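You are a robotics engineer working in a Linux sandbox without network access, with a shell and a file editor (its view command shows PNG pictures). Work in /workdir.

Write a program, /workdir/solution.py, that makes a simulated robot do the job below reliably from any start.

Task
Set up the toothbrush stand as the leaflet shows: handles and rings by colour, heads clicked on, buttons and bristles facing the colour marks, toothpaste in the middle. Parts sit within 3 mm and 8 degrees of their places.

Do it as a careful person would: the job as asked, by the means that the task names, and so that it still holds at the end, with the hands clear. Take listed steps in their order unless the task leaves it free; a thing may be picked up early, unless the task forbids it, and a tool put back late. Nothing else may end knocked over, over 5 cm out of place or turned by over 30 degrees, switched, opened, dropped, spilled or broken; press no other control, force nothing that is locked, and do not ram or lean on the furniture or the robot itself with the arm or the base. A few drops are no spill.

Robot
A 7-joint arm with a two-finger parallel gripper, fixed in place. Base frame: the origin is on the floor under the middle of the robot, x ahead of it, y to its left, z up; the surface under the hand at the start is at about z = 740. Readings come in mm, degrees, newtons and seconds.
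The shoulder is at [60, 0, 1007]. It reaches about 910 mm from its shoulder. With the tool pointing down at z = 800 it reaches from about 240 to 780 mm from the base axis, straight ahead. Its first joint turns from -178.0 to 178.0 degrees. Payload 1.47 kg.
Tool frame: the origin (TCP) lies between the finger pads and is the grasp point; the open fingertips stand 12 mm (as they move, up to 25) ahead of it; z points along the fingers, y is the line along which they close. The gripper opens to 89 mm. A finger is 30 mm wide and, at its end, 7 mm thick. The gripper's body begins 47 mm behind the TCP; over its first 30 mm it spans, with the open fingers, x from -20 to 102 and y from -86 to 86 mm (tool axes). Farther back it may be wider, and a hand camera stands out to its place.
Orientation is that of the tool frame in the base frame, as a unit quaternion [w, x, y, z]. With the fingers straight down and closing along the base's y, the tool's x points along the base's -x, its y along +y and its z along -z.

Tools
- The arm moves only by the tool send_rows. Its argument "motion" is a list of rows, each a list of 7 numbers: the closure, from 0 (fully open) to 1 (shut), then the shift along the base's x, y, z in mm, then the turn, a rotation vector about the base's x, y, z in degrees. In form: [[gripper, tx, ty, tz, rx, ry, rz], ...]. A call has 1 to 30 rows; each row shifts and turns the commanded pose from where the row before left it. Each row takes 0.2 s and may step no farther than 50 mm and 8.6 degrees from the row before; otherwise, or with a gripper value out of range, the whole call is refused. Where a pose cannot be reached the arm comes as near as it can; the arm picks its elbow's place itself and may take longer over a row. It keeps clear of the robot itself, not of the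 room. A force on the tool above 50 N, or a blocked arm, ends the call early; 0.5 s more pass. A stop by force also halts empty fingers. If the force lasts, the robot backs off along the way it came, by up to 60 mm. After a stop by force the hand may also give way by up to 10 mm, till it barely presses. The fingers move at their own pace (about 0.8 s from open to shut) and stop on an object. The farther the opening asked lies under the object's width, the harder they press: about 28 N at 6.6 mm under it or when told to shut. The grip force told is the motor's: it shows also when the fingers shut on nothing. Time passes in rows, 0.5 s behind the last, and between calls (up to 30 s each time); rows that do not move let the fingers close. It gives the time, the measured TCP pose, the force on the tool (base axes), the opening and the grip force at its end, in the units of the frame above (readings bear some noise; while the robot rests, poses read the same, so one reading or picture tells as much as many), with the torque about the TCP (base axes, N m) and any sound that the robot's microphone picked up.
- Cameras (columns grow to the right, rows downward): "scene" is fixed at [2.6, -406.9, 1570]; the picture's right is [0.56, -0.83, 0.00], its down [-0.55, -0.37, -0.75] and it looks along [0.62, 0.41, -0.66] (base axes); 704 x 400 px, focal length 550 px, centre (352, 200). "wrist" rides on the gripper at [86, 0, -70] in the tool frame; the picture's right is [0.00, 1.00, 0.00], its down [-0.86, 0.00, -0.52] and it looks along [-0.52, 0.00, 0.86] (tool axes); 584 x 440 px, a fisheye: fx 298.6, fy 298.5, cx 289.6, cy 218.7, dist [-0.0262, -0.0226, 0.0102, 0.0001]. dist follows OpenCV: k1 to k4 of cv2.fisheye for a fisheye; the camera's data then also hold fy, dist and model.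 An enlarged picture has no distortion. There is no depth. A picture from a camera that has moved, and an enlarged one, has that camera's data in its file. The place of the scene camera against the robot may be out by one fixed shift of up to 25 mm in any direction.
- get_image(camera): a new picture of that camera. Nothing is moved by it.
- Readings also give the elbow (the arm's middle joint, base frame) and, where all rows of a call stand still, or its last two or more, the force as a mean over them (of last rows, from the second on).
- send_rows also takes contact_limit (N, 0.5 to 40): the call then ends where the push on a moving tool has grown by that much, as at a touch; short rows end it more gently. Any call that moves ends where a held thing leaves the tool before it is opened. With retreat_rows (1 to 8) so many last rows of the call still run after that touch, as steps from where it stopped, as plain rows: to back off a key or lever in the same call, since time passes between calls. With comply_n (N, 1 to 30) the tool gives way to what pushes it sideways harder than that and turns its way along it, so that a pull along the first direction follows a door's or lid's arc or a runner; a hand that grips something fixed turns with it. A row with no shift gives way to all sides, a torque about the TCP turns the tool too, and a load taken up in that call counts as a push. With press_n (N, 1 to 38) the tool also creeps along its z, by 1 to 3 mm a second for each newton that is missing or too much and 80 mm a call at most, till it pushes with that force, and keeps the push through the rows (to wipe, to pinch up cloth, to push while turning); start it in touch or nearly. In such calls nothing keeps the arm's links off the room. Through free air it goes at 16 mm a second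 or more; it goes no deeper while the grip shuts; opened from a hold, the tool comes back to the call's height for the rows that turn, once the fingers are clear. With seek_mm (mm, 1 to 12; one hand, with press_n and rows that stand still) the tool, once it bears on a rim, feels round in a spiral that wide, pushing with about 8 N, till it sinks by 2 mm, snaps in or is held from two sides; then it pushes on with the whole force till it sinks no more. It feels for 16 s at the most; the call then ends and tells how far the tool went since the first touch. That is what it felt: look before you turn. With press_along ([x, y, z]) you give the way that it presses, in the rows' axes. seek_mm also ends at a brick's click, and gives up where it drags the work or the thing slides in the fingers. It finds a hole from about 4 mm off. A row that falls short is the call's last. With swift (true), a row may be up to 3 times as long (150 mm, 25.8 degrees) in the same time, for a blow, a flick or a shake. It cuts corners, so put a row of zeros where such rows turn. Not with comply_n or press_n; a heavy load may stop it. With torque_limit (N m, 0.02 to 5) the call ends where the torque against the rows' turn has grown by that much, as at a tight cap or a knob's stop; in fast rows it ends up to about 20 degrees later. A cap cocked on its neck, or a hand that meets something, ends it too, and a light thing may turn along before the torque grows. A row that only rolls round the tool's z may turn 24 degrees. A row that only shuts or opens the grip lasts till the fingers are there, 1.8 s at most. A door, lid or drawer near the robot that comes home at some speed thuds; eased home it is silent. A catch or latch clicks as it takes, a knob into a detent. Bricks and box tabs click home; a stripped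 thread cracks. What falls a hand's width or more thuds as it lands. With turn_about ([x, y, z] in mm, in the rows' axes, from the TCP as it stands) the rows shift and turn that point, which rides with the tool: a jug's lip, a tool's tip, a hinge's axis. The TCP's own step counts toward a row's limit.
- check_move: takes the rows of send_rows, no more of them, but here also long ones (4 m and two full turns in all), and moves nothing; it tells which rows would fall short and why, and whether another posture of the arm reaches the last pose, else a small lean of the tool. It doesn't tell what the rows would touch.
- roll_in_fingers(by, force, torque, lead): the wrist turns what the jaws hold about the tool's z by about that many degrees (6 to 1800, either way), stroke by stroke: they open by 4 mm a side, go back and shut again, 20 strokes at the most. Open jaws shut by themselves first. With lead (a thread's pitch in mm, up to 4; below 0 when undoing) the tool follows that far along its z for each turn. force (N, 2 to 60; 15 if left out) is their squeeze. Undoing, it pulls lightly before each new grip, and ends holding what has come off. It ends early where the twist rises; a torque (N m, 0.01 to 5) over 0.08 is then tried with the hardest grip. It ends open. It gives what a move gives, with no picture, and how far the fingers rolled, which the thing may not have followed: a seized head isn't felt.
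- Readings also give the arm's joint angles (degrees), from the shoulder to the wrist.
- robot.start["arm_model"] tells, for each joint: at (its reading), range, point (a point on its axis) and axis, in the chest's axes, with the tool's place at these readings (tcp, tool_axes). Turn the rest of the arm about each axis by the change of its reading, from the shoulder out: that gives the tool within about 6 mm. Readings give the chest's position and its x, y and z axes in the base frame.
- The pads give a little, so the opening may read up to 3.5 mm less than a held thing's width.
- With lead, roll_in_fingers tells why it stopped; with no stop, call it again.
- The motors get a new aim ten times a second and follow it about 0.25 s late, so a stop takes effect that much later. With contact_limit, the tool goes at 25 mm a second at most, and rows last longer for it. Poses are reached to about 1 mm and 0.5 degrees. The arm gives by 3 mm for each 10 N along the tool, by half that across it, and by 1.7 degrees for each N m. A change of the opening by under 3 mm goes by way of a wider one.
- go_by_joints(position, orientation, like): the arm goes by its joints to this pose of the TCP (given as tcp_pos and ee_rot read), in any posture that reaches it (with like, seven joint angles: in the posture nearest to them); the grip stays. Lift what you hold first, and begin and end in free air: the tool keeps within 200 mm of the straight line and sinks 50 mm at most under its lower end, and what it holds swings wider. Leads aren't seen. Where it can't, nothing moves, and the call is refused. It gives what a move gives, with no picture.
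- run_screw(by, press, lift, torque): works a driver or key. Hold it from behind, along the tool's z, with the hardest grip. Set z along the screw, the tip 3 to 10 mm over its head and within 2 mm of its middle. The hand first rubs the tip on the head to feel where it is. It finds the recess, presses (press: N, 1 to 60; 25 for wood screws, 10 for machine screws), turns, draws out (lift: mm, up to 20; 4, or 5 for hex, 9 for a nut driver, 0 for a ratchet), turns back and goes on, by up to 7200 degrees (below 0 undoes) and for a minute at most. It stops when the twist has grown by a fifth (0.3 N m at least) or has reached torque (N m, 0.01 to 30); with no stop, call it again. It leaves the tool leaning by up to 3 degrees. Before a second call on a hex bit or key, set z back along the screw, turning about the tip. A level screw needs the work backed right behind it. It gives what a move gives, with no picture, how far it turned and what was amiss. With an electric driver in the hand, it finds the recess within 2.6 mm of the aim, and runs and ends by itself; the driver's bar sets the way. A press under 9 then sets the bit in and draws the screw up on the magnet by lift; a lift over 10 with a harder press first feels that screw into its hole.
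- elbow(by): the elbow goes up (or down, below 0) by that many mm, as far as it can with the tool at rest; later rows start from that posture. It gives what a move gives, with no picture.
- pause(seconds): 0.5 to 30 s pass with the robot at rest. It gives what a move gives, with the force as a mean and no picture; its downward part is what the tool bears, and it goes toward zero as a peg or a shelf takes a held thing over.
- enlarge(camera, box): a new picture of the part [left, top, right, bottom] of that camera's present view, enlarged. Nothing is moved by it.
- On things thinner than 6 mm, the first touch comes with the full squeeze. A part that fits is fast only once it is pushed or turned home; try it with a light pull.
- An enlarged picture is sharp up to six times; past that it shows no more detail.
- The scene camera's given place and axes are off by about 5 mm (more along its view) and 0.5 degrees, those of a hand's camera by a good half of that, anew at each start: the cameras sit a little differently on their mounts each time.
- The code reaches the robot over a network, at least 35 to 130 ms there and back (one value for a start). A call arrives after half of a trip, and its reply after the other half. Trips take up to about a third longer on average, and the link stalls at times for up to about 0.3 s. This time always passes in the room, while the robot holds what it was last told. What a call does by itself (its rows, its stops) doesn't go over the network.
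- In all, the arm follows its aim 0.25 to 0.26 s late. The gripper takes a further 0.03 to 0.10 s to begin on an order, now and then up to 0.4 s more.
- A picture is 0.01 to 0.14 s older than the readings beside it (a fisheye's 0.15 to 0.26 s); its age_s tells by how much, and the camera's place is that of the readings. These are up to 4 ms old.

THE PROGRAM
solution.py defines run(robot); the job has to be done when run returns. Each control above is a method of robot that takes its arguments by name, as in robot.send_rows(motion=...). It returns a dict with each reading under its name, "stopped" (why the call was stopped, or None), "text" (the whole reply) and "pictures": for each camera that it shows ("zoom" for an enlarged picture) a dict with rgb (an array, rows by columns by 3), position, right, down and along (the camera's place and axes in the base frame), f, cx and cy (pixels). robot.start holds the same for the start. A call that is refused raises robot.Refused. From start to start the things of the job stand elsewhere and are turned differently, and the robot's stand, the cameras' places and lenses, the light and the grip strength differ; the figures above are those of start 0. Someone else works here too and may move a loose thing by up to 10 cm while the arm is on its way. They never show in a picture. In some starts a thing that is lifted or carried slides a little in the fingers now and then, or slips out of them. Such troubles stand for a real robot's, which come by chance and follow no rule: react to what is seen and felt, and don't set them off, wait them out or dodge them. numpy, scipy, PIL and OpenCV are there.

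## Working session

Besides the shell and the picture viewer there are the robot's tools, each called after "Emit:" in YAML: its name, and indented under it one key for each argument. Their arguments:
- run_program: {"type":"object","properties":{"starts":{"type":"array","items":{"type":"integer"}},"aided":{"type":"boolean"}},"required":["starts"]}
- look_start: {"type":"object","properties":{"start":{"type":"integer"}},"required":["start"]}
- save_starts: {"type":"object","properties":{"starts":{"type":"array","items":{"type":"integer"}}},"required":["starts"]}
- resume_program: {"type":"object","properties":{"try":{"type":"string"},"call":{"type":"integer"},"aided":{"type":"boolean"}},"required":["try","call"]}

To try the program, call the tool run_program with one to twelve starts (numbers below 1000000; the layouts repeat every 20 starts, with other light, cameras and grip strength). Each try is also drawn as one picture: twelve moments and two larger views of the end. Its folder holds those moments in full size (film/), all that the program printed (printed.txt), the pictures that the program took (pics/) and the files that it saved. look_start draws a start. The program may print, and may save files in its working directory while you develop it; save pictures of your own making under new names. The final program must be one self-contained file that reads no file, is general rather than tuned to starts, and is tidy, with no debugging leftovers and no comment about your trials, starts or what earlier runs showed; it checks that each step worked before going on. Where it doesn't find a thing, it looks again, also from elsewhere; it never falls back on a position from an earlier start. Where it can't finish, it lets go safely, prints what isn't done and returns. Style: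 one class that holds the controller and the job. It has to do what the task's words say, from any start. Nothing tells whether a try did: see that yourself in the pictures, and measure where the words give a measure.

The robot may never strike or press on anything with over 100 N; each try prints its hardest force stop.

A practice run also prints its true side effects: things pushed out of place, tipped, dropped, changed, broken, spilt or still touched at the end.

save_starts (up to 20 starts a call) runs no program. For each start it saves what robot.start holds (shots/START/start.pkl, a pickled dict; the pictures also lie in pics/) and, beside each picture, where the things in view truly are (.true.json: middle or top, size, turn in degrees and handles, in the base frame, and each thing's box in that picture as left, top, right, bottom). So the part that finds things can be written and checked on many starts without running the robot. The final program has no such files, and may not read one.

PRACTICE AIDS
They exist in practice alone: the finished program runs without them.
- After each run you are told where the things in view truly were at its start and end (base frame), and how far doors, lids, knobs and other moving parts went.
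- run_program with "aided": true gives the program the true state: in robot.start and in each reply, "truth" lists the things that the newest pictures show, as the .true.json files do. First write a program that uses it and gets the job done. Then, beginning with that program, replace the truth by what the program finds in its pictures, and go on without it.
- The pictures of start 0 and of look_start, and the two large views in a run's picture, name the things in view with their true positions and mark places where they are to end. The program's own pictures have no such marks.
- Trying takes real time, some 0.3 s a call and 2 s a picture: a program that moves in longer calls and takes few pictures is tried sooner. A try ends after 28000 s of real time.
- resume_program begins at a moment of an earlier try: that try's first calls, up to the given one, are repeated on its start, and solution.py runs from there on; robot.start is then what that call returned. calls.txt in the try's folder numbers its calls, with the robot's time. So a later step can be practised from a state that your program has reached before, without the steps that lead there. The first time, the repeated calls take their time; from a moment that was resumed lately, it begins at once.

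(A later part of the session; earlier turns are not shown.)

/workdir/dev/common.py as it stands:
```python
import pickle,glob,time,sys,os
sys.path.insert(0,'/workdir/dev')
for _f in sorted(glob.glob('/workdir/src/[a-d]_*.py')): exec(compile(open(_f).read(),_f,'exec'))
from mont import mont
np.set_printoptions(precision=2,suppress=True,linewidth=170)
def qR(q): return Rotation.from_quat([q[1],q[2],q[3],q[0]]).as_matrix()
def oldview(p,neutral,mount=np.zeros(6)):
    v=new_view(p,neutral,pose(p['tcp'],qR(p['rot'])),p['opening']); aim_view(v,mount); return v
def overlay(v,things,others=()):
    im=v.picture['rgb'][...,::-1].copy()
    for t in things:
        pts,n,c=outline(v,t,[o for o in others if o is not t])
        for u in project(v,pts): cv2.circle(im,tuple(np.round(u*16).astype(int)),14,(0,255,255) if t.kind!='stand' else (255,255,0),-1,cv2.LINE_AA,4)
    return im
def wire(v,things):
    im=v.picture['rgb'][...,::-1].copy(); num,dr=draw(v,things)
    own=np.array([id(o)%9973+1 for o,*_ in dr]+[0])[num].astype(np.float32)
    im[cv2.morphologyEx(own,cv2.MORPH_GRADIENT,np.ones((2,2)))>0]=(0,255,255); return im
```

```bash
cd /workdir; sed -n 470,934p src/d_job.py
```

```text
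                guess = guess @ pose(rotation=spin(180.0))
            self.put(thing, guess)
            if not lying(thing) and self.dropped_into_seat(thing) or self.examine(thing, roam=1.5):
                return
        raise RuntimeError(f"the {thing.name} is nowhere to be seen")

    def glance(self):
        """Checks in a wide picture that the things in sight have stayed put; returns those that have not."""
        view = self.view_of(self.wide_picture())
        drawing, moved = draw(view, self.known()), []
        for thing in self.known(self.held):
            if thing.kind != "ring" and thing.host is None and length(middle_of(thing) - view.origin) < 650:
                score, seen = agreement(thing.shape, thing.pose[None], [view], [open_ground(view, thing, drawing)])
                if seen[0] > 0.6 and score[0] < 0:
                    moved.append(thing)
        return moved

    # ----------------------------------------------------------------------- getting to know the table

    def explore(self):
        """Finds the things in broad views, and calibrates the camera's mount on the stand."""
        views, doubtful = self.survey(SURVEYS[0]), []
        for thing in self.things:
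            thing.lost = True
        for thing in self.things:
            if thing.kind != "head":
                guess, score = self.search(thing, views)
                thing.pose, thing.lost = (guess, False) if score > 0.1 else (None, True)
                if score < 0.35 and thing.kind in ("handle", "paste"):
                    doubtful.append(thing)
        self.locate(self.stand)
        self.locate(self.rack)
        for head, x in zip(self.heads, PEGS):
            head.host, head.seat, head.lost = self.rack, [x, 0, RACK_TOP], False
            head.pose = self.rack.pose @ pose(head.seat)
        for thing in doubtful:
            self.attempt(self.locate, thing)

    def read_marks(self, views):
        """Finds out which colour each of the stand's sockets is marked with."""
        patches = carried(self.stand.pose, MARKS.mean(axis=1))[:, None] + circle(4, 0, 8)
        likes = sum(np.array([sampled(colour_map(view, colour), project(view, patches)).mean(axis=1)
                              for colour in COLOURS]).T for view in views)
        self.stand.colour = tuple(COLOURS[index] for index in linear_sum_assignment(-likes)[1])
        self.stand.shape = shape_of("stand", self.stand.colour)

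    def calibrate(self, roam):
        """Fits the stand and the camera's mount to views from several sides. Tells whether the stand was there."""
        stand, views = self.stand, []
        outward = bearing(stand.pose[:3, 3] - SHOULDER_SPOT)
        for aside, slant, distance in STAND_VIEWS:
            target = self.viewpoint(stand, outward + aside, slant, distance)
            if target is None:
                return False
            self.travel(target)
            views.append(self.close_view(carried(stand.pose, MARKS.reshape(-1, 3)), margin=26))
        if not self.measure(stand, views, roam):
            return False
        if not self.places:
            self.read_marks(views)
        before, views = stand.pose, views + self.overview
        for search, rise in ((10, 5), (3, 5), (3, FIXED)):
            if rise == FIXED and abs(stand.pose[2, 3] - TABLE_HEIGHT) < 3:
                stand.pose = pose([*stand.pose[:2, 3], TABLE_HEIGHT], stand.pose[:3, :3])
            freedom = 10, 10, rise, FIXED, FIXED, 3
            share = fit(stand, views, self.known(stand), freedom, search=search, mount=self.mount)
        found, stand.pose = stand.pose, before
        self.put(stand, found)
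        for thing in self.known(stand):
            if thing.host is None and thing is not self.held:
                self.put(thing, shifted(thing.pose, UP * (found[2, 3] - self.table)))
        self.table, stand.lost = found[2, 3], share < 0.3
        return not stand.lost

    # ----------------------------------------------------------------------- planning

    def effort(self, tools, part, gap, host):
        """The cost of gripping or releasing a part at each of the tool poses, with the ways there and back."""
        cost, wrists = np.full(len(tools), np.inf), drawn_back(tools, WRIST_BACK)[:, :3, 3]
        good = np.flatnonzero((wrists[:, 2] > self.table + 55) & (length(wrists - self.chain.points[1]) < 730)
                              & (hand_gaps(tools, WIDTH[part.kind] + gap, [], self.table, ()) > LEAST_GAP))
        things = self.known(part)
        hosts = [thing for thing in things if host and host.kind == "handle" and (thing is host or thing.host is host)]
        raised = shifted(tools, UP * (self.depth_in(part, host) + LIFT_GAP))
        cost[good], gaps = 0, np.full(len(tools), np.inf)
        for stop in (tools, drawn_back(tools, APPROACH[part.kind]), raised):
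            if len(good):
                joints, reached = inverse(self.chain, stop[good])
                cost[good] = np.maximum(cost[good], strain_of(joints, reached))
                gaps[good] = np.minimum(gaps[good], gaps_of(*arm_balls(self.chain, joints), things, self.table) - 6)
                good = good[np.isfinite(cost[good]) & (gaps[good] > LEAST_GAP)]
        for distance in (0, 15, 35, 60):
            gaps[good] = np.minimum(gaps[good], hand_gaps(drawn_back(tools[good], distance), WIDTH[part.kind] + gap,
                                                          things, self.table, hosts))
        return cost + crowding_of(gaps)

    def plan(self, part, goals, costs, host, slant=0.0):
        """The cheapest grasp and goal with which a part can be both taken and set down, or None.

        With a slant the fingers come askew, and the part swings into line as they close.
        """
        grasps, grasp_costs = grasps_of(part)
        grasp_costs += self.effort(askew(part.pose @ grasps, slant), part, pick_gap(part, slant), part.host)
        tools = goals[:, None] @ grasps
        totals = grasp_costs + np.reshape(costs, (-1, 1)) + length(turn_between(tools.reshape(-1, 4, 4), np.tile(
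            part.pose @ grasps, (len(goals), 1, 1)))).reshape(len(goals), -1) / 300
        queue, best = np.argsort(totals, axis=None)[:np.isfinite(totals).sum()], None
        for first in range(0, len(queue), 400):
            goal, grasp = np.unravel_index(queue[first:first + 400], totals.shape)
            if best and best.cost < totals[goal[0], grasp[0]] + 1:
                break
            cost = totals[goal, grasp] + self.effort(tools[goal, grasp], part, RELEASE_GAP[part.kind], host)
            pick = np.argmin(cost)
            if cost[pick] < (best.cost if best else np.inf):
                best = SimpleNamespace(grasp=grasps[grasp[pick]], slant=slant, goal=goals[goal[pick]], host=host,
                                       cost=cost[pick])
        return best

    @staticmethod
    def depth_in(part, host):
        return DEPTH[part.kind] if host else 0.0

    def table_goals(self, part, rotation):
        """Poses of a part in an attitude, turned all ways on the roomiest spots of bare table, and their costs."""
        spots = np.array([spin(azimuth) @ [radius, 0, self.table] + SHOULDER_SPOT
                          for azimuth in range(-45, 46, 5) for radius in (400, 440, 480, 520)])
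        cost = 3 * np.maximum(0, 60 - gaps_of(spots[:, None] + UP * 10, 60, self.known(part), -np.inf))
        cost += 0.2 * length(spots - part.pose[:3, 3]) + 0.3 * np.abs(length(spots[:, :2] - SHOULDER_SPOT[:2]) - 480)
        bare = np.minimum(*[wood_round(spots, radius, self.overview) for radius in (20, 45)])
        spots = spots[np.argsort(cost + 600 * np.maximum(0, 0.8 - bare))[:3]]
        rotations, rise = spin(TURNS) @ rotation, (WIDTH if tilt_of(rotation) > 45 else HEIGHT)[part.kind] / 2
        feet = spots[:, None] + UP * rise - rotations[:, :, 2] * HEIGHT[part.kind] / 2
        goals = pose(feet, rotations).reshape(-1, 4, 4)
        gaps = gaps_of(carried(goals, part.shape.skin), 0, self.known(part), -np.inf)
        return goals, crowding_of(gaps, 30) + np.repeat(0.2 * np.arange(len(spots)), len(TURNS))

    def onward_costs(self, part, stops, grasps, costs):
        """For each pose on the table, the cost of going on from there with one of the best grasps, or by a detour."""
        best = np.argsort(costs)[:6]
        efforts = self.effort((stops[:, None] @ grasps[best]).reshape(-1, 4, 4), part, PICK_GAP[part.kind], None)
        return np.minimum((efforts.reshape(len(stops), -1) + costs[best]).min(axis=1), costs.min() + 8)

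    def plan_to_stand(self, part, place):
        """Stands a part on the table, turned so that it is easy to bring to its place from there."""
        stops, costs = self.table_goals(part, np.eye(3))
        grasps, grasp_costs = grasps_of(part, standing=True)
        grasp_costs += self.effort(self.goal_of(place) @ grasps, part, RELEASE_GAP[part.kind], place.host)
        costs += self.onward_costs(part, stops, grasps, grasp_costs) if part.faced else 1
        return self.plan(part, stops, costs + DETOUR * (1 + part.stops), None)

    def plan_to_shift(self, part):
        """Lays a lying part down where it is easy to stand up."""
        stops, costs = (each[::3] for each in self.table_goals(part, laid_down(-part.pose[2, :3])))
        grasps, grasp_costs = grasps_of(part)
        costs += self.onward_costs(part, stops, grasps, grasp_costs + np.maximum(0, 120 - tilt_of(grasps)) / 5)
        plans = (self.plan(part, stops, costs + 3 * DETOUR, None, slant) for slant in (0, 30, -30, 60, -60))
        return next(filter(None, plans), None)

    def plan_for(self, part, place):
        """Straight to its place if that is easy enough; else onto the table, standing or at least nearer."""
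        goal = self.goal_of(place)
        if part.kind in ("ring", "paste"):
            plan = self.plan(part, goal @ pose(rotation=spin(TURNS)), 0 * TURNS, place.host)
        else:
            plan = None if lying(part) else self.plan(part, goal[None], 0, place.host)
        if not plan or plan.cost > DETOUR * (1 + part.stops) + 2.5:
            other = self.plan_to_stand(part, place)
            plan = other if other and (not plan or other.cost < plan.cost) else plan
        return self.plan_to_shift(part) if not plan and lying(part) else plan

    def easiest_head(self, place):
        """Of the heads that are left, the one that is easiest to bring to a place."""
        free = [head for head in self.heads if all(head is not other.part for other in self.places)]
        for head in free:
            if not head.lost and not head.faced:
                self.locate(head)
        plans = [None if head.lost else self.plan_for(head, place) for head in free]
        return free[np.argmin([plan.cost if plan else np.inf for plan in plans])]

    # ----------------------------------------------------------------------- handling

    def grip(self, part, plan):
        """Comes along the fingers after a last look, and closes them on a part."""
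        width, planned = WIDTH[part.kind], part.pose
        self.open_to(min(width + pick_gap(part, plan.slant), FULL_OPENING))
        self.travel(drawn_back(askew(planned @ plan.grasp, plan.slant), APPROACH[part.kind]))
        view = self.close_view(carried(planned, part.shape.corners))
        if not self.measure(part, [view], respin=False) or length(part.pose[:3, 3] - planned[:3, 3]) > 5:
            raise RuntimeError(f"the {part.name} is no longer where it was")
        target = askew(part.pose @ plan.grasp, plan.slant)
        self.slide(drawn_back(target, APPROACH[part.kind] - 5))
        touched = self.slide(target, step=5, contact_limit=5)
        if touched and length(self.tool[:3, 3] - target[:3, 3]) > (5 if lying(part) else 3):
            raise RuntimeError(f"the fingers met something on their way to the {part.name}")
        self.settle(target, 0.7)
        self.open_to(0.0)
        if not width - 9 < self.reading["opening"] < width + 2:
            raise RuntimeError(f"the fingers missed the {part.name}")
        self.held, self.least_opening = part, self.reading["opening"] - 0.3 * width
        self.hold = self.grasped = np.linalg.inv(plan.grasp)

    def lift(self, part):
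        self.slide(shifted(self.aim, UP * (self.depth_in(part, part.host) + LIFT_GAP)), step=6)
        part.host = None

    def measure_held(self, part, view):
        """Fits the held part, which may have slid down or spun since it was gripped.

        Seen from above, the toothpaste shows too little of itself to improve on a sound grip.
        """
        gripped = self.tool @ self.grasped
        best = 0.2, gripped
        for angle in (0, -20, 20) if part.kind == "head" else (0,):
            for drop in SLIDES[part.kind]:
                self.put(part, shifted(gripped @ pose(rotation=spin(angle)), -UP * drop))
                share = self.measure(part, [view]) - 0.06 * (drop > 0)
                if share > best[0]:
                    best = share, part.pose
                if share > 0.55 and length(part.pose[:3, 3] - gripped[:3, 3]) < 2:
                    break
            if best[0] > 0.33:
                break
        share, found = best
        slid = share > 0.48 and abs(found[2, 3] - gripped[2, 3]) > 4
        self.put(part, found if part.kind != "paste" or share > 0.7 or slid else gripped)
        seen = part.kind != "head" or self.measure(part, [view])
        self.hold = np.linalg.inv(self.tool) @ part.pose
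        return seen

    def sight_in_hand(self, part, goal, host):
        """Measures the held part and a handle below it; returns the goal as it then stands."""
        points = np.r_[carried(part.pose, part.shape.corners), carried(goal, circle(14, -15, 8))]
        view = self.close_view(points, margin=8)
        if not self.measure_held(part, view) and host:
            raise RuntimeError(f"the {part.name} can't be made out between the fingers")
        if not host or host.kind != "handle":
            return goal
        seat = np.linalg.inv(host.pose) @ goal
        if not self.measure(host, [view], respin=False):
            raise RuntimeError(f"the {host.name} isn't where it was")
        return pose((host.pose @ seat)[:3, 3], goal[:3, :3])

    def line_up(self, part, goal, host, offset):
        """Brings the held part to an offset from its goal, till a look shows it there. Returns the goal."""
        for look in range(4):
            goal = self.sight_in_hand(part, goal, host)
            target = shifted(goal @ np.linalg.inv(self.hold), offset)
            near = length(target[:3, 3] - self.aim[:3, 3]) < 1.5 and length(turn_between(target, self.aim)) < 2
            if self.slide(target, step=5, rests=1, contact_limit=4):
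                self.slide(shifted(self.aim, UP * LIFT_GAP), step=5, rests=2)
                continue
            self.settle(target)
            if near or look > 1 or not host:
                return goal
        raise RuntimeError(f"the {part.name} meets something on its way")

    def set_down(self, part, goal, host):
        """Lowers the held part onto its host or the table by feel; tries beside the spot where it is blocked."""
        depth, entered = self.depth_in(part, host), ENTERED[part.kind] if host else 8
        self.travel(shifted(goal @ np.linalg.inv(self.hold), UP * (depth + LIFT_GAP)))
        for attempt in range(7):
            nudge = spin(140.0 * attempt) @ [(1 + 0.25 * attempt) * (attempt > 1), 0, 0]
            goal = self.line_up(part, goal, host, nudge + UP * (depth + 4))
            home = self.aim[2, 3] - depth - 4
            self.slide(shifted(self.aim, -UP * (depth + 18)), step=2, contact_limit=4)
            if self.tool[2, 3] - home < entered:
                break
            self.slide(shifted(self.aim, UP * (home + depth + LIFT_GAP - self.aim[2, 3])), step=5, rests=2)
        else:
            raise RuntimeError(f"the {part.name} won't go in")
        part.host, part.seat = host, (np.linalg.inv(host.pose) @ goal)[:3, 3] if host else None
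        if part.kind == "head" and host:
            self.click(part, home)
        self.put(part, goal)

    def click(self, head, home):
        """Presses a head down its shaft, to where the tool is at a given height, till it is heard to snap."""
        head.seat, snaps = LOOSE_SEAT, self.snaps
        for force in (17, 28):
            self.slide(shifted(self.aim, UP * (home - 1.3 * force - self.aim[2, 3])), step=1.5, contact_limit=force)
            if self.snaps > snaps:
                head.seat = 0, 0, NECK_TOP
                return
        raise RuntimeError("the head didn't click")

    def let_go(self, part):
        self.held = None
        self.open_to(WIDTH[part.kind] + RELEASE_GAP[part.kind])
        self.slide(drawn_back(self.aim, APPROACH[part.kind]), step=8)

    # ----------------------------------------------------------------------- the steps

    def lay_out(self):
        """The places of the parts, step by step as in the leaflet, the farthest of each step first."""
        sockets = sorted(zip(SOCKETS, self.stand.colour),
                         key=lambda each: -length((self.stand.pose @ [each[0], 0, 0, 1])[:2] - SHOULDER_SPOT[:2]))
        for x, colour in sockets:
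            handle = self.handles[colour]
            socket = new_place("handle", colour, handle, self.stand, [x, 0, SOCKET_FLOOR])
            neck = new_place("ring", colour, self.rings[colour], handle, [0, 0, SHOULDER], after=socket)
            self.places += [socket, neck, new_place("head", colour, None, handle, [0, 0, NECK_TOP], after=neck)]
        self.places.append(new_place("paste", "middle", self.paste, self.stand, [0, 0, SOCKET_FLOOR]))

    def skew(self, part):
        """A clicked head turns with its handle, so the angle between the two is shared: this is a part's half."""
        for head in filter(clicked, self.heads):
            half = bearing((np.linalg.inv(head.host.pose) @ head.pose)[:3, 0]) / 2
            if part is head or part is head.host:
                return half if part is head else -half
        return 0.0

    def goal_of(self, place):
        """On the host's seat and along its axis, with the front toward the marks."""
        frame = axis_frame(place.host.pose[:3, 2], self.stand.pose[:3, 1])
        return pose((place.host.pose @ pose(place.seat))[:3, 3], frame @ spin(self.skew(place.part)))

    def misfit(self, place):
        """How far a place's part is off: sideways, in height, in tilt and in spin."""
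        offset = np.linalg.inv(self.goal_of(place)) @ place.part.pose
        turning = (abs(bearing(offset[:3, 0])) + min(abs(self.skew(place.part)), 3)) * (place.kind in FRONTED)
        return np.array([length(offset[:2, 3]), abs(offset[2, 3]), tilt_of(offset), turning])

    def check(self, place):
        """Looks at a place's part, wherever it is, and notes whether it sits right."""
        place.done = False
        self.locate(place.part)
        if np.all(self.misfit(place) < TOLERANCES[place.kind]) and (place.kind != "head" or clicked(place.part)):
            place.done, place.part.host, place.part.seat = True, place.host, place.seat

    def ready(self, place):
        """Whether the parts under a place sit right, by all that has been seen of them."""
        under = place.after
        return not under or under.done and under.part.host is under.host and self.ready(under)

    def twist(self, part, goal):
        """Turns a gripped part in its seat. A clicked head takes its handle along; a loose one is clicked on."""
        target, angle = goal @ np.linalg.inv(self.hold), turn_between(part.pose, goal)[2]
        self.slide(shifted(target, UP * (self.aim[2, 3] - target[2, 3])), step=6)
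        if clicked(part):
            part.host.pose = part.host.pose @ pose(rotation=spin(angle))
        elif part.kind == "head":
            self.click(part, target[2, 3])

    def fill(self, place):
        """Works on a place till its part is seen to sit right."""
        if self.held:
            self.recover()
        if place.tries > 1:
            self.locate(place.host)
        if place.kind == "head" and not (place.part and place.part.host is place.host):
            place.part = None
            place.part = self.easiest_head(place)
        part = place.part
        for _ in range(5):
            self.unwind(80)
            self.check(place)
            if place.done:
                return
            for thing in self.glance():
                self.locate(thing)
            if not self.ready(place):
                raise RuntimeError(f"the {place.host.name} isn't ready for its {place.kind}")
            plan = self.plan_for(part, place)
            if not plan:
                raise RuntimeError(f"the {part.name} can't be gripped where it is")
            seated = part.kind in FRONTED and part.host is place.host and self.misfit(place)[0] < 9
            self.grip(part, plan)
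            if seated:
                self.twist(part, self.goal_of(place))
            else:
                self.lift(part)
                self.set_down(part, plan.goal, plan.host)
                part.stops = 0 if plan.host else part.stops + 1
            self.let_go(part)
        raise RuntimeError(f"the {part.name} still doesn't sit right")

    def put_aside(self, part):
        """Lowers the held part over bare table till it touches, however it hangs in the fingers."""
        options = [self.table_goals(part, rotation) for rotation in (np.eye(3), laid_down(self.hold[2, :3]))]
        goals, costs = (np.concatenate(each) for each in zip(*options))
        tools = goals @ np.linalg.inv(self.hold)
        costs += self.effort(tools, part, RELEASE_GAP[part.kind], None) + length(turn_between(tools, self.aim)) / 100
        self.travel(shifted(tools[np.argmin(costs)], UP * 40))
        self.slide(shifted(self.aim, -UP * 70), step=3, contact_limit=4)
        self.put(part, goals[np.argmin(costs)])
        part.faced = False

    def recover(self):
        """After a setback: leaves what is held in its seat or puts it on the table, and draws the hand back."""
        part = self.held
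        if part and not part.host:
            self.put_aside(part)
        if part:
            self.let_go(part)
        else:
            self.open_to(self.opening or self.reading["opening"] + 18)
            if self.aim[2, 3] < self.table + 280:
                self.back_off()
        self.unwind(45)

    def back_off(self):
        """Moves the empty hand away along the fingers or, if that is out of reach or less clear, upward."""
        back, inward = -self.aim[:3, 2], unit((SHOULDER_SPOT - self.aim[:3, 3]) * [1, 1, 0])
        ends = shifted(self.aim, 50 * unit(np.array([back, back + inward, UP, UP + inward, back * [1, 1, 0]])))
        _, reached = inverse(self.chain, ends)
        gaps = np.array([hand_gaps(straight(self.aim, end, 8), self.opening, self.known(), self.table).mean()
                         for end in ends]) + [5, 0, 0, 0, 0]
        if reached.any():
            self.slide(ends[np.argmax(np.where(reached, gaps, -np.inf))])

    def unwind(self, allowed):
        if self.drift() > allowed:
            self.take_posture(pose([500, 0, self.table + 360], leaning(0.0, 22.0)))

    def attempt(self, step, *arguments):
        """Runs a step, and makes things safe if it fails. Tells whether it went through."""
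        for action in (lambda: step(*arguments), self.recover, self.recover, self.recover):
            try:
                action()
                return action != self.recover
            except (RuntimeError, ValueError, self.robot.Refused) as setback:
                print(f"Setback: {setback}.")
        return False

    def set_up(self):
        """Goes through the leaflet's steps; within a step, what fails is taken up again after the rest."""
        while True:
            for place in self.places:
                place.done = place.done and place.part.host is place.host and self.ready(place)
            waiting = [place for place in self.places if not place.done and place.tries < 7 and self.ready(place)]
            if not waiting:
                return
            place = min(waiting, key=lambda each: (STEPS.index(each.kind), each.tries // 3))
            place.tries += 1
            if not self.attempt(self.fill, place) and place.kind == "head" and place.part and place.part.lost:
                self.attempt(self.locate, place.part)

    def work(self):
        """Sets the stand up, and looks at all parts once more, since a later step may disturb an earlier one."""
        if not any(self.attempt(self.explore) for _ in range(3)):
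            print("Not done: the stand and the rack were not found, so nothing was set up.")
            return
        self.lay_out()
        for _ in range(3):
            self.set_up()
            finished = [place for place in self.places if place.done]
            for place in finished:
                self.attempt(self.check, place)
            if all(place.done for place in finished):
                break
        self.attempt(self.withdraw)
        undone = [f"{place.colour} {place.kind}" for place in self.places
                  if not place.done or abs(self.skew(place.part)) > 6]
        print("Not done: " + ", ".join(undone) + "." if undone else "The stand is set up.")

    def withdraw(self):
        if self.held:
            self.recover()
        target = self.viewpoint(self.stand, bearing(self.stand.pose[:3, 3]), 30, 420)
        if target is not None:
            self.travel(target)


def run(robot):
    StandJob(robot).work()
```

```bash
cd /workdir; sed -n 315,366p src/a_shapes.py; sed -n 1,100p src/b_vision.py; cat src/c_plans.py
```

```text
def arm_chain(start):
    model, chest = start["arm_model"], pose(start["chest position"], np.transpose(start["chest axes"]))
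    return SimpleNamespace(at=np.array(model["at"]), limits=np.array(model["range"]),
                           points=carried(chest, np.array(model["point"])),
                           axes=unit(np.array(model["axis"]) @ chest[:3, :3].T),
                           tool=chest @ pose(model["tcp"], np.transpose(model["tool_axes"])))


def forward(chain, joints):
    """For a stack of postures: the tool's poses, and a point on and the direction of each joint's axis."""
    moved, points, axes = np.broadcast_to(np.eye(4), (len(joints), 4, 4)), [], []
    for point, axis, angle in zip(chain.points, chain.axes, (joints - chain.at).T):
        points.append(moved[:, :3, :3] @ point + moved[:, :3, 3])
        axes.append(moved[:, :3, :3] @ axis)
        rotation = turn(np.outer(angle, axis))
        moved = moved @ pose(point - rotation @ point, rotation)
    return moved @ chain.tool, np.stack(points, axis=1), np.stack(axes, axis=1)


def inverse(chain, targets):
    """Elbow-up postures for a stack of tool poses, and whether each is reached with room to spare."""
    heading = bearing(targets[:, :3, 3] - WRIST_BACK * targets[:, :3, 2] - chain.points[0])
    joints = np.tile([0.0, 20, 0, 100, 0, 50, 0], (len(targets), 1))
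    joints[:, 0] = heading
    joints[:, 6] = wrapped(heading - bearing(-targets[:, :3, 1]) + 90)
    low, high = chain.limits.T + [[8], [-8]]
    low[3] = LEAST_BEND
    for step in range(24):
        tools, points, axes = forward(chain, joints)
        error = np.c_[targets[:, :3, 3] - tools[:, :3, 3], 300 * np.radians(turn_between(tools, targets))]
        jacobian = np.concatenate([np.cross(axes, tools[:, None, :3, 3] - points), 300 * axes], axis=2)
        pull = np.zeros_like(joints)
        pull[:, 2] = -0.5 * np.radians(joints[:, 2]) * (step < 17)
        rest = error - np.einsum("njk,nj->nk", jacobian, pull)
        gram = np.swapaxes(jacobian, 1, 2) @ jacobian + 100 * np.eye(6)
        change = np.degrees(pull + (jacobian @ np.linalg.solve(gram, rest[..., None]))[..., 0])
        joints = np.clip(joints + change / np.maximum(1, np.abs(change).max(axis=1, keepdims=True) / 20), low, high)
    return joints, length(error) < 1


def arm_balls(chain, joints):
    """The wrist and the forearm as balls: their middles for each posture, and their radii."""
    tools, points, axes = forward(chain, joints)
    wrist, elbow = points[:, 5], points[:, 3]
    middles = [tools[:, :3, 3] - back * tools[:, :3, 2] for back in (195, 235, 260)]
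    middles += [wrist + side * axes[:, 5] for side in (-35, 35)]
    middles += [wrist - back * axes[:, 4] for back in (50, 110, 170, 230, 290)] + [elbow]
    return np.stack(middles, axis=1), np.array([46, 48, 48, 50, 50, 66, 60, 56, 56, 60, 85.0])


# --------------------------------------------------------------------------- pictures

# Hue, half the hue's range, least and most saturation, least and most brightness. Hue and
# saturation are of log colour ratios about white; brightness is the log of that over the wood's.
TONES = dict(red=(-10, 27, 0.3, 9, -9, 9), orange=(-62, 26, 0.46, 9, -0.6, 9), wood=(-60, 32, 0.21, 0.6, -9, 9),
             green=(-133, 32, 0.15, 9, -9, 9), teal=(-177, 29, 0.17, 9, -9, 9), blue=(135, 35, 0.06, 0.3, -0.5, 9),
             bristle=(145, 42, 0.24, 9, -9, 9), purple=(55, 42, 0.16, 9, -9, 9), white=(0, 999, -9, 0.19, -0.35, 9),
             paper=(0, 999, -9, 0.17, -9, 9), pale=(0, 999, -9, 0.3, -0.6, 9), dark=(0, 999, -9, 0.2, -9, -0.15))
WHITE_FROM_WOOD = np.array([-0.19, 0.25])


def log_colour(rgb):
    logs = np.log(np.asarray(rgb, np.float32) + 4)
    return np.stack([logs[..., 0] - logs[..., 1], logs[..., 2] - logs[..., 1], logs.max(axis=-1)], axis=-1)


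def neutral_of(rgb):
    """White's colour ratios and the wood's brightness, from a picture that mostly shows the table."""
    height, width = rgb.shape[:2]
    pixels = rgb[height // 5:height * 3 // 5, width // 4:width * 3 // 4].reshape(-1, 3)
    logs = log_colour(pixels)
    warmth = logs[:, 0] - logs[:, 1]
    wood = np.abs(warmth - np.percentile(warmth, 70)) < 0.12
    unclipped = wood & (pixels[:, 0] <= max(250, np.percentile(pixels[wood, 0], 10)))
    return np.r_[np.median(logs[unclipped, :2], axis=0) + WHITE_FROM_WOOD, np.median(logs[wood, 2])]


def likeness(colour, tones):
    """From 0 to 1, how much each of the tones (log colours less the neutral) looks like a colour."""
    if colour == "mark":
        return np.max([likeness(each, tones) for each in COLOURS], axis=0)
    hue, spread, least, most, darkest, brightest = TONES[colour]
    saturation = np.hypot(tones[..., 0], tones[..., 1])
    margins = ((spread - np.abs(wrapped(bearing(tones) - hue))) / 14,
               (saturation - least) / (0.04 + 0.12 * max(least, 0)), (most - saturation) / 0.07,
               (tones[..., 2] - darkest) / 0.25, (brightest - tones[..., 2]) / 0.25)
    return np.clip(0.5 + np.min(margins, axis=0), 0, 1)


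def new_view(picture, neutral, tool, opening):
    """The exposure changes from picture to picture, so brightness is taken against the wood in each."""
    tones = (log_colour(picture["rgb"]) - neutral).astype(np.float32)
    wood = tones[::6, ::6, 2][likeness("wood", tones[::6, ::6]) > 0.5]
    if len(wood) > 600:
        tones[..., 2] -= np.median(wood)
    return SimpleNamespace(picture=picture, tool=tool, opening=opening, tones=tones, maps={}, origin=None, axes=None)


def aim_view(view, mount):
    """Places a view's camera, given the error of its mount (a shift and a turn in its own axes)."""
    picture = view.picture
    axes = Rotation.from_matrix([picture["right"], picture["down"], picture["along"]]).as_matrix()
    view.origin, view.axes = picture["position"] + mount[:3] @ axes, turn(mount[3:]) @ axes


def printed(view):
    """From 0 to 1, how much fine dark detail there is round each pixel."""
    brightness = view.tones[..., 2]
    ink = cv2.morphologyEx(brightness, cv2.MORPH_BLACKHAT, np.ones((9, 9))) > 0.12
    return np.clip(cv2.blur(ink.astype(np.float32), (71, 71)) / 0.05, 0, 1)


def without_glare(view):
    """A view's tones, scaled so that the wood nearby has its usual saturation; glare washes both out alike."""
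    small = view.tones[::8, ::8]
    saturation = length(small[..., :2])
    warm = ((np.abs(bearing(small) - TONES["wood"][0]) < 30) & (saturation > 0.14) & (saturation < 0.45)).astype(float)
    usual = length(WHITE_FROM_WOOD)
    local = cv2.GaussianBlur(warm * (saturation - usual), (0, 0), 9) / (cv2.GaussianBlur(warm, (0, 0), 9) + 0.02)
    scale = cv2.resize(usual / np.clip(usual + local, 0.2, 0.36), view.tones.shape[1::-1])
    return view.tones * np.stack([scale, scale, np.ones_like(scale)], axis=-1)


def colour_map(view, colour):
    if colour not in view.maps:
        view.maps[colour] = likeness(colour, without_glare(view) if colour == "orange" else view.tones)
        if colour == "paper":
            view.maps[colour] *= printed(view)
        if colour == "white":
            view.maps[colour] *= 1 - colour_map(view, "blue")
    return view.maps[colour]


def bent(angle, dist):
    square = angle * angle
    return angle * (1 + square * (dist[0] + square * (dist[1] + square * (dist[2] + square * dist[3]))))


def project(view, points):
    """The pixels (column, row) at which points appear."""
    picture, local = view.picture, (points - view.origin) @ view.axes.T
    if "dist" in picture:
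        off_axis = np.hypot(local[..., 0], local[..., 1]) + 1e-9
        scale = bent(np.minimum(np.arctan2(off_axis, local[..., 2]), 1.5), picture["dist"]) / off_axis
    else:
        scale = 1 / np.maximum(local[..., 2], 1)
    focal = [picture["f"], picture.get("fy", picture["f"])]
    return local[..., :2] * scale[..., None] * focal + [picture["cx"] - 0.5, picture["cy"] - 0.5]


# --------------------------------------------------------------------------- grasps and clearances

# Ways to grip a standing part: the fingers' lean from its axis, how far above its foot their lowest
# corner is, how far its axis lies ahead of that corner, and a cost.
STANDING_GRIPS = dict(handle=((30, 100, 7, 0), (18, 100, 10.5, 0.1), (45, 100, 2, 0.2), (60, 100, -3, 0.8)),
                      ring=((15, 2, 8, 0), (25, 2, 4, 0.1), (35, 2, 1.7, 0.4), (45, 2, 0, 1.2)),
                      head=((20, 2.5, 5.6, 0), (30, 2.5, 2.7, 0.1), (40, 2.5, 0.8, 0.3), (50, 2.5, -0.5, 1.2)),
                      paste=((30, 88, 7, 0.5), (45, 84, 2, 0), (60, 84, -3, 0.1), (75, 84, -8, 0.5)))
# For a lying part: how far past its axis the fingers may reach, and where along it their corner may be.
LYING_DEPTHS = dict(handle=(11.5, 7), ring=(8, 5), head=(5, 3.5), paste=(14, 8))
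LYING_STATIONS = dict(handle=(40, 88, 10), ring=(1.5,), head=(2.5,), paste=(60, 95, 20))
# How deep a part goes onto or into its host, and over how much of that it is a close fit.
DEPTH = dict(handle=30.0, ring=SHAFT_TOP - SHOULDER, head=SHAFT_TOP - NECK_TOP, paste=26.0)
ENTERED = dict(handle=18.0, ring=4.5, head=13.5, paste=18.0)
# Where a head rests on its handle till it is clicked on.
LOOSE_SEAT = (0, 0, NECK_TOP + 6)
# How far a held part may have slid down in the fingers.
SLIDES = dict(handle=(0, 4, 8, 12, 16), ring=(0, 3), head=(0, 3, 6, 9), paste=(0, 4, 8, 12, 16))
# What a seated part may be seen to be off by: sideways, in height, in tilt and in spin.
TOLERANCES = dict(handle=(3, 2.5, 5, 5), ring=(2.5, 4, 5, 5), head=(2.5, 2.5, 5, 5), paste=(3.5, 2.5, 5, 5))
APPROACH = dict(handle=80.0, ring=50.0, head=85.0, paste=80.0)
# By how much the open fingers are wider than a part; at a head they have to pass its bristles.
PICK_GAP = dict(handle=14.0, ring=14.0, head=18.0, paste=14.0)
RELEASE_GAP = dict(handle=10.0, ring=10.0, head=18.0, paste=10.0)
LEAST_GAP, LIFT_GAP, TRAVEL_GAP = 3.5, 15.0, 28.0
# What it costs to set a part down on the table and take it up anew.
DETOUR = 4.0
TURNS = np.arange(0, 360, 10.0)
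# A head's foot has eight flats; gripped anywhere else, it spins in the fingers.
HEAD_FLATS = np.arange(22.5, 360, 45)


def lying(part):
    return tilt_of(part.pose) > 45


def axis_frame(axis, side):
    """Axes with a given z, and y as near to a given direction as that allows."""
    across = unit(np.cross(side, axis))
    return np.c_[across, np.cross(axis, across), axis]


def laid_down(downward):
    """The rotation of a part that lies with a given direction of its own facing down."""
    return turn([0, 90, 0]) @ spin(-bearing(downward))


def pitched(part, angle, swing):
    """A lying part's pose with one end or the other raised, and swung round about its middle."""
    rotation, middle = spin(swing) @ turn(angle * unit(np.cross(UP, part.pose[:3, 2]))), middle_of(part)
    rise = HEIGHT[part.kind] / 2 * abs(np.sin(np.radians(angle)))
    return pose(middle + rise * UP - rotation @ middle, rotation) @ part.pose


def clicked(part):
    """Whether a part is a head that has snapped down onto a handle's neck."""
    return part.kind == "head" and bool(part.host) and part.host.kind == "handle" and part.seat[2] < NECK_TOP + 1


def righted(ring):
    """Of a ring's two alike poses, the one whose top faces up or, on its edge, away from the robot."""
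    upward = UP if abs(ring[2, 2]) > 0.7 else ring[:3, 3] * [1, 1, 0]
    return ring if ring[:3, 2] @ upward > 0 else ring @ pose(UP * HEIGHT["ring"], turn([180, 0, 0]))


def grasps_of(part, standing=False):
    """Tool poses in the part's own frame, and their costs: for the part as it rests, or once it stands."""
    standing = standing or not lying(part)
    if not standing:
        leans = range(78, 120, 10) if part.kind == "ring" else range(45, 140, 15)
        grips = [(lean, low, 2 * FINGER_HALF_WIDTH * max(0, np.cos(np.radians(lean))) - depth,
                  abs(lean - 60) / 80 + 0.3 * far + 0.8 * shallow)
                 for lean in leans for far, low in enumerate(LYING_STATIONS[part.kind])
                 for shallow, depth in enumerate(LYING_DEPTHS[part.kind])]
        azimuths = bearing(-part.pose[2, :3]) + np.array([0, -12, 12, -30, 30])
    else:
        grips, azimuths = STANDING_GRIPS[part.kind], HEAD_FLATS if part.kind == "head" else TURNS
    azimuth, lean, low, ahead, cost = np.array([(azimuth, *grip) for grip in grips for azimuth in azimuths]).T
    rotations = leaning(azimuth, lean)
    corners = np.einsum("nij,nj->ni", spin(azimuth), np.c_[-ahead, 0 * low, low])
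    tip = finger_joints(WIDTH[part.kind])[0][1]
    grasps = pose(corners - rotations @ [-FINGER_HALF_WIDTH, 0, tip], rotations)
    if standing:
        return grasps, cost
    cost = cost + np.abs(azimuth - azimuths[0]) / 20
    return np.concatenate([grasps, grasps @ pose(rotation=spin(180.0))]), np.r_[cost, cost + 0.5]


def drawn_back(tools, distance):
    return shifted(tools, -distance * tools[..., :3, 2])


def askew(tools, angle):
    """Tool poses turned about the vertical through the fingertips."""
    return drawn_back(pose(drawn_back(tools, -20)[..., :3, 3], spin(angle) @ tools[..., :3, :3]), 20)


def pick_gap(part, slant):
    return PICK_GAP[part.kind] + 0.75 * abs(slant)


def gaps_of(points, radii, things, table, slack=0.0, hosts=()):
    """For each set of balls, the least gap to the table and the things.

    The slack is added where a ball may come close: to flat supports, and to the hosts.
    """
    radii, slack = (np.broadcast_to(each, points.shape[:-1]) for each in (radii, slack))
    gaps = np.minimum(points[..., 2] - table - radii + slack, 60)
    for thing in things:
        near = length(points - middle_of(thing)) - radii < thing.shape.reach + 60
        if near.any():
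            round_parts, flat_parts = distance_to(thing, points[near])
            round_parts += slack[near] * any(thing is host for host in hosts)
            gaps[near] = np.minimum(gaps[near], np.minimum(round_parts, flat_parts + slack[near]) - radii[near])
    return gaps.min(axis=-1)


def hand_gaps(tools, opening, things, table, hosts=None):
    """With hosts given, the finger plates are at work and may come close to them and to the table."""
    balls, plates = hand_balls(opening)
    slack = 9.0 * (np.arange(len(balls)) < plates) * (hosts is not None)
    return gaps_of(carried(tools, balls[:, :3]), balls[:, 3], things, table, slack, hosts or ())


def strain_of(joints, reached):
    """The cost of postures: stretched or folded far, near the end of the roll, or with the wrist nearly straight."""
    cost = (joints[:, 6] / 130) ** 4 + (np.maximum(0, 35 - joints[:, 5]) / 22) ** 2
    cost += (np.maximum(0, 68 - joints[:, 3]) / 14) ** 2 + 3 * (joints[:, 3] < 48)
    cost += (np.maximum(0, 10 - joints[:, 1]) / 35) ** 2 + (np.maximum(0, joints[:, 3] - 136) / 12) ** 2
    return np.where(reached & (joints[:, 5] > 12), cost, np.inf)


def crowding_of(gaps, wanted=18.0, least=LEAST_GAP):
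    return np.where(gaps > least, 3 * (np.maximum(0, wanted - gaps) / (wanted - least)) ** 2, np.inf)


def paced(path, gaps):
    """Picks one pose a row from a fine path: slow near things and at both ends."""
    steps = length(np.diff(path[:, :3, 3], axis=0))
    turns = length(turn_between(path[:-1], path[1:]))
    done = np.cumsum(steps + 4 * turns)
    speeds = np.minimum(5 + 0.7 * np.maximum(gaps[1:], 0), np.sqrt(50 + 22 * np.minimum(done, done[-1] - done)))
    times = np.r_[0, np.cumsum(np.maximum(steps, 6 * turns) / np.minimum(speeds, 45) + 1e-9)]
    marks = np.interp(np.linspace(0, times[-1], int(times[-1]) + 2)[1:], times, np.arange(len(path)))
    lower = np.minimum(marks.astype(int), len(path) - 2)
    return np.concatenate([between(path[index], path[index + 1], [mark - index]) for index, mark in zip(lower, marks)])


def straight(first, second, step):
    """Poses from the first (left out) to the second, at most a step apart."""
    span = max(length(second[:3, 3] - first[:3, 3]), 6 * length(turn_between(first, second)))
    return between(first, second, np.linspace(0, 1, int(span / step) + 2)[1:])
```

```bash
cd /workdir; cat dev/wrap.py; ls runs/022_start69 | head; grep -n 'M33[0-9]\|H34[0-9]\|H325\|M32[0-9]' runs/022_start69/log.txt | head -40
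```

```text
# ---- practice wrapper (not part of the final program)
import pickle, time, builtins, traceback
_f = open('log.txt', 'w'); _t0 = time.time(); _cases = []
np.set_printoptions(precision=1, suppress=True, linewidth=200)
def LOG(*a): builtins.print(*a, file=_f, flush=True)
class Abort(Exception): pass
_n = [0]; _mute = [False]; _rng = np.random.default_rng(); BUDGET = 14; CALLS = 1700; DROPS = dict(handle=0.22, ring=0.15, head=0.25, paste=0.6)
def print(*a):
    builtins.print(*a); LOG('PRINT', *a); _n[0] += 1
    if _n[0] > BUDGET: raise Abort()
class Proxy:
    def __init__(s, r): s._r = r; s.start = r.start; s.Refused = r.Refused; s.n = 0; s.truth = []; s.clock = 0; s.pics = 0; s.drop = None
    def __getattr__(s, name):
        def call(**k):
            if s.drop is not None and name == 'send_rows':
                m = k['motion']
                if s.drop < len(m) - 3:
                    for row in m[s.drop:s.drop + 3]: row[0] = 0.45
                    k['motion'] = m; LOG('DROP at row', s.drop, 'of', len(m)); s.drop = None
                else: s.drop = None if 'contact_limit' in k or m[0][0] < 0.99 else max(0, s.drop - len(m))
            r = getattr(s._r, name)(**k); s.n += 1
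            if s.n > CALLS: raise Abort()
            s.clock = r.get('clock', s.clock)
            for cam, p in r['pictures'].items(): p['id'] = 'P%d' % s.pics; p['truth'] = r.get('truth'); s.pics += 1
            if 'tcp_pos' in r and not r['pictures']:
                snd = [l for l in r['text'].split('\n') if 'sound' in l or 'hear' in l]
                LOG('   .%d %s%s t%.0f' % (s.n, name, len(k.get('motion', [])), s.clock), 'r%.0f' % (time.time() - _t0), k.get('contact_limit', ''), r['tcp_pos'], 'F', r['force'], 'op', r['opening'], 'q', np.round(r['joint angles']).astype(int), r['stopped'] or '', *snd)
            return r
        return call
def _state(j, t):
    return dict(kind=t.kind, colour=t.colour, pose=t.pose, lost=t.lost, faced=t.faced, seat=t.seat, host=[i for i, o in enumerate(j.things) if o is t.host])
def _vs_truth(t, truth):
    key = dict(stand='toothbrush stand', rack='brush head rack', paste='toothpaste dispenser', head='brush head', leaflet='leaflet', handle='%s toothbrush handle' % (t.colour,), ring='%s ring' % (t.colour,))[t.kind]
    T = [x for x in truth or [] if x['name'] == key]
    if not T or t.pose is None: return '?'
    m = middle_of(t) if t.kind != 'leaflet' else (t.pose @ [0, 96.5, 133, 1])[:3]; x = min(T, key=lambda x: length(m - x['centre']))
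    return 'err %s yaw %.0f tilt %.0f/%s' % (m - x['centre'], wrapped(bearing(t.pose[:3, 0]) - x['yaw']) if t.kind not in ('ring', 'paste') else 0, tilt_of(t.pose), x['tilt'])
_fit, _agree, _last = fit, agreement, {}
def fit(thing, *a, **k): r = _fit(thing, *a, **k); thing.quality = (r, 0); return r
def agreement(shape, *a): r = _agree(shape, *a); _last['a'] = r; return r
class Logged(StandJob):
    def snap(s, what, thing, views, **k):
        return dict(what=what, thing=[i for i, o in enumerate(s.things) if o is thing][0], things=[_state(s, t) for t in s.things], held=s.held is thing, tool=s.tool, table=s.table, mount=s.mount.copy(), neutral=s.neutral, args=k,
                    views=[dict({a: b for a, b in v.picture.items() if a != 'rgb'}, tool=v.tool, opening=v.opening) for v in views])
    def measure(s, thing, views, *a, **k):
        c = s.snap('measure', thing, views, a=a, k=k); before = thing.pose
        ok = StandJob.measure(s, thing, views, *a, **k); c['ok'] = ok; c['result'] = thing.pose; _cases.append(c)
        if not _mute[0]: LOG('M%d' % (len(_cases) - 1), thing.name, 'held' if thing is s.held else 'on ' + thing.host.kind if thing.host else '', views[-1].picture['id'], 'f%.0f' % views[-1].picture['f'], 'ok' if ok else 'FAIL', 'q %.2f %.2f' % (thing.quality[0], _last['a'][0][0]), 'moved', thing.pose[:3, 3] - before[:3, 3], turn_between(before, thing.pose), 'faced' * int(thing.faced), _vs_truth(thing, views[-1].picture['truth']))
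        return ok
    def search(s, thing, views, *a, **k):
        c = s.snap('search', thing, views, a=a, k=k); r = StandJob.search(s, thing, views, *a, **k); c['result'] = r; _cases.append(c)
        LOG('S%d' % (len(_cases) - 1), thing.name, 'propped' * len(k), '%.2f' % r[1], r[0] is not None and r[0][:3, 3], _vs_truth(SimpleNamespace(**dict(vars(thing), pose=r[0])), [t for v in views for t in v.picture['truth'] or []]))
        return r
    def calibrate(s, roam):
        r = StandJob.calibrate(s, roam); LOG('CAL', s.mount.round(2).tolist(), 'table %.2f' % s.table, s.stand.colour, s.stand.quality, s.stand.pose[:3, 3], '%.1f' % bearing(s.stand.pose[:3, 0]), _vs_truth(s.stand, [t for v in s.overview for t in v.picture['truth'] or []])); return r
    def close_view(s, *a, **k):
        v = StandJob.close_view(s, *a, **k); _cases.append(s.snap('view', s.stand, [v])); return v
    def glance(s):
        r = StandJob.glance(s); LOG('G', s.robot.n, [t.name for t in r]); return r
    def plan_for(s, part, place):
        p = StandJob.plan_for(s, part, place); LOG('PLAN', part.name, *(('to', p.host.name if p.host else 'table', 'lean %.0f slant %.0f cost %.1f' % (180 - tilt_of(p.grasp), p.slant, p.cost), p.goal[:3, 3]) if p else ('NONE',))); return p
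    def sight_in_hand(s, part, goal, host):
        before = part.pose; n = len(_cases); _mute[0] = True
        try: g = StandJob.sight_in_hand(s, part, goal, host)
        finally: _mute[0] = False
        T = _cases[n]['views'][0]['truth']; ms = [c for c in _cases[n + 1:] if c['held']]
        LOG('H%d' % (n + 1), part.name, ['%.2f' % c['ok'] for c in ms], 'was', _vs_truth(SimpleNamespace(**dict(vars(part), pose=before)), T), 'now', _vs_truth(part, T), *(('host q%.2f' % host.quality[0], _vs_truth(host, T)) if host and host.kind == 'handle' else ()))
        return g
    def lift(s, part):
        StandJob.lift(s, part); s.lifts = getattr(s, 'lifts', 0) + 1
        if DROPS and not getattr(part, 'dropped', 0) and _rng.random() < DROPS.get(part.kind, 0): s.robot.drop = _rng.integers(1, 18); part.dropped = 1
    def misfit(s, place):
        m = StandJob.misfit(s, place); LOG('FIT', place.colour, place.kind, m) if m[0] < 20 else 0; return m
def run(robot):
    r = Proxy(robot)
    try: Logged(r).work()
    except Abort: builtins.print('ABORTED')
    except Exception: LOG(traceback.format_exc()); builtins.print('CRASHED, see log')
    finally:
        pickle.dump(_cases, open('cases.pkl', 'wb')); LOG('END real %.0f cpu %.0f calls %d pics %d clock %.0f' % (time.time() - _t0, time.process_time(), r.n, r.pics, r.clock))
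calls.txt
cases.pkl
film
film.png
log.txt
pics
printed.txt
solution.py
819:M321 head  P166 f1823 ok q 0.82 0.75 moved [-0.  -0.1 -0.2] [0.7 0.7 0.1]  err [0.6 0.4 1.5] yaw -1 tilt 92/94
827:M323 head  P168 f1189 ok q 0.50 0.38 moved [ 1.   0.8 -1.5] [-3.1  0.9 -0. ]  err [1.6 1.3 2. ] yaw -1 tilt 89/94
836:H325 head ['0.00', '0.00', '0.00', '0.00', '0.00', '0.00', '0.00', '0.00', '0.26', '0.00', '0.00', '0.26', '0.28'] was err [ 0.7  0.8 -2.3] yaw -17 tilt 0/5 now err [-1.9  1.3 -4.4] yaw -3 tilt 1/5
849:M339 head  P170 f1823 ok q 0.83 0.27 moved [ 6.8  2.1 -0. ] [-0.   0.   2.7] faced err [ 0.7  0.6 -0.3] yaw -0 tilt 0/0
870:H343 head ['0.48', '0.43', '0.00', '0.00', '0.47'] was err [ 1.5  0.2 -0.3] yaw -1 tilt 0/0 now err [ 0.6  0.2 -0.8] yaw -0 tilt 1/0 host q0.83 err [ 1.   1.1 -0.3] yaw 12 tilt 0/0
```

```bash
cd /workdir; cat dev/cases.py; cat dev/ed.py
```

```text
exec(open('/workdir/dev/common.py').read())
_w=open('/workdir/dev/wrap.py').read(); exec(_w[_w.index('def _vs_truth'):_w.index('class Logged')])
class Run:
    def __init__(s,d):
        s.d=glob.glob('/workdir/runs/'+d+'*')[0]; s.C=pickle.load(open(s.d+'/cases.pkl','rb'))
        s.files=[f for f in sorted(glob.glob(s.d+'/pics/*.png'),key=lambda f:int(os.path.basename(f).split('_')[0])) if not os.path.basename(f).startswith('000')]
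        ids=sorted({v['id'] for c in s.C for v in c['views']})
        s.old={i:k for k,i in enumerate(ids)} if not ids[0].startswith('P') else None
    def rgb(s,i): return cv2.imread(s.files[s.old[i] if s.old else int(i[1:])])[...,::-1].copy()
    def job(s,n):
        c=s.C[n]; j=StandJob(SimpleNamespace(start=pickle.load(open('/workdir/shots/0/start.pkl','rb'))))
        for t,st in zip(j.things,c['things']):
            t.colour=st['colour']; t.shape=shape_of(t.kind,t.colour); t.pose=st['pose']; t.lost=st['lost']; t.faced=st['faced']; t.host=j.things[st['host'][0]] if st['host'] else None
        for t,st in zip(j.things,c['things']):
            t.seat=st.get('seat')
            if t.host and t.seat is None:
                l=(np.linalg.inv(t.host.pose)@t.pose)[:3,3]
                t.seat={'handle':[min(SOCKETS,key=lambda x:abs(x-l[0])),0,22],'paste':[0,0,22],'ring':[0,0,SHOULDER],'head':[min(PEGS,key=lambda x:abs(x-l[0])),0,RACK_TOP] if t.host.kind=='rack' else [0,0,NECK_TOP]}[t.kind]
        j.table,j.mount,j.neutral,j.tool=c['table'],c['mount'].copy(),c['neutral'],c['tool']; th=j.things[c['thing']]
        if c['held']: j.held=th
        V=[]
        for v in c['views']:
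            w=new_view(dict(v,rgb=s.rgb(v['id'])),j.neutral,v['tool'],v['opening']); aim_view(w,j.mount); V.append(w)
        return j,th,V,c
    def show(s,ns,out='a',cols=4,scale=.62,result=True,crop=None):
        ims=[]
        for n in ns:
            j,t,V,c=s.job(n); v=V[-1]
            if result and c['what']=='measure': t.pose=c['result']
            im=overlay(v,[t],j.known(t)) if c['what']=='measure' else v.picture['rgb'][...,::-1].copy()
            if crop:
                u=project(v,carried(t.pose,np.array([crop[0]],float)))[0]; h=crop[1]*v.picture['f']/length(middle_of(t)-v.origin)
                im=cv2.resize(cv2.getRectSubPix(im,(int(2*h),int(2*h)),tuple(u)),(584,584),interpolation=cv2.INTER_CUBIC)
            cv2.putText(im,str(n),(5,30),0,1,(255,0,0),2); ims.append(im)
        mont(ims,'/workdir/view/%s.png'%out,cols,scale)
A='/workdir/src/a_shapes.py'; B='/workdir/src/b_vision.py'; C='/workdir/src/c_plans.py'; D='/workdir/src/d_job.py'; W='/workdir/dev/wrap.py'
def sub(f,a,b,n=1):
    s=open(f).read(); assert s.count(a)>=1,(f,a); open(f,'w').write(s.replace(a,b) if n==0 else s.replace(a,b,n))
def span(f,a,z,b):
    s=open(f).read(); i=s.index(a); k=s.index(z,i+1); open(f,'w').write(s[:i]+b+s[k:])
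```

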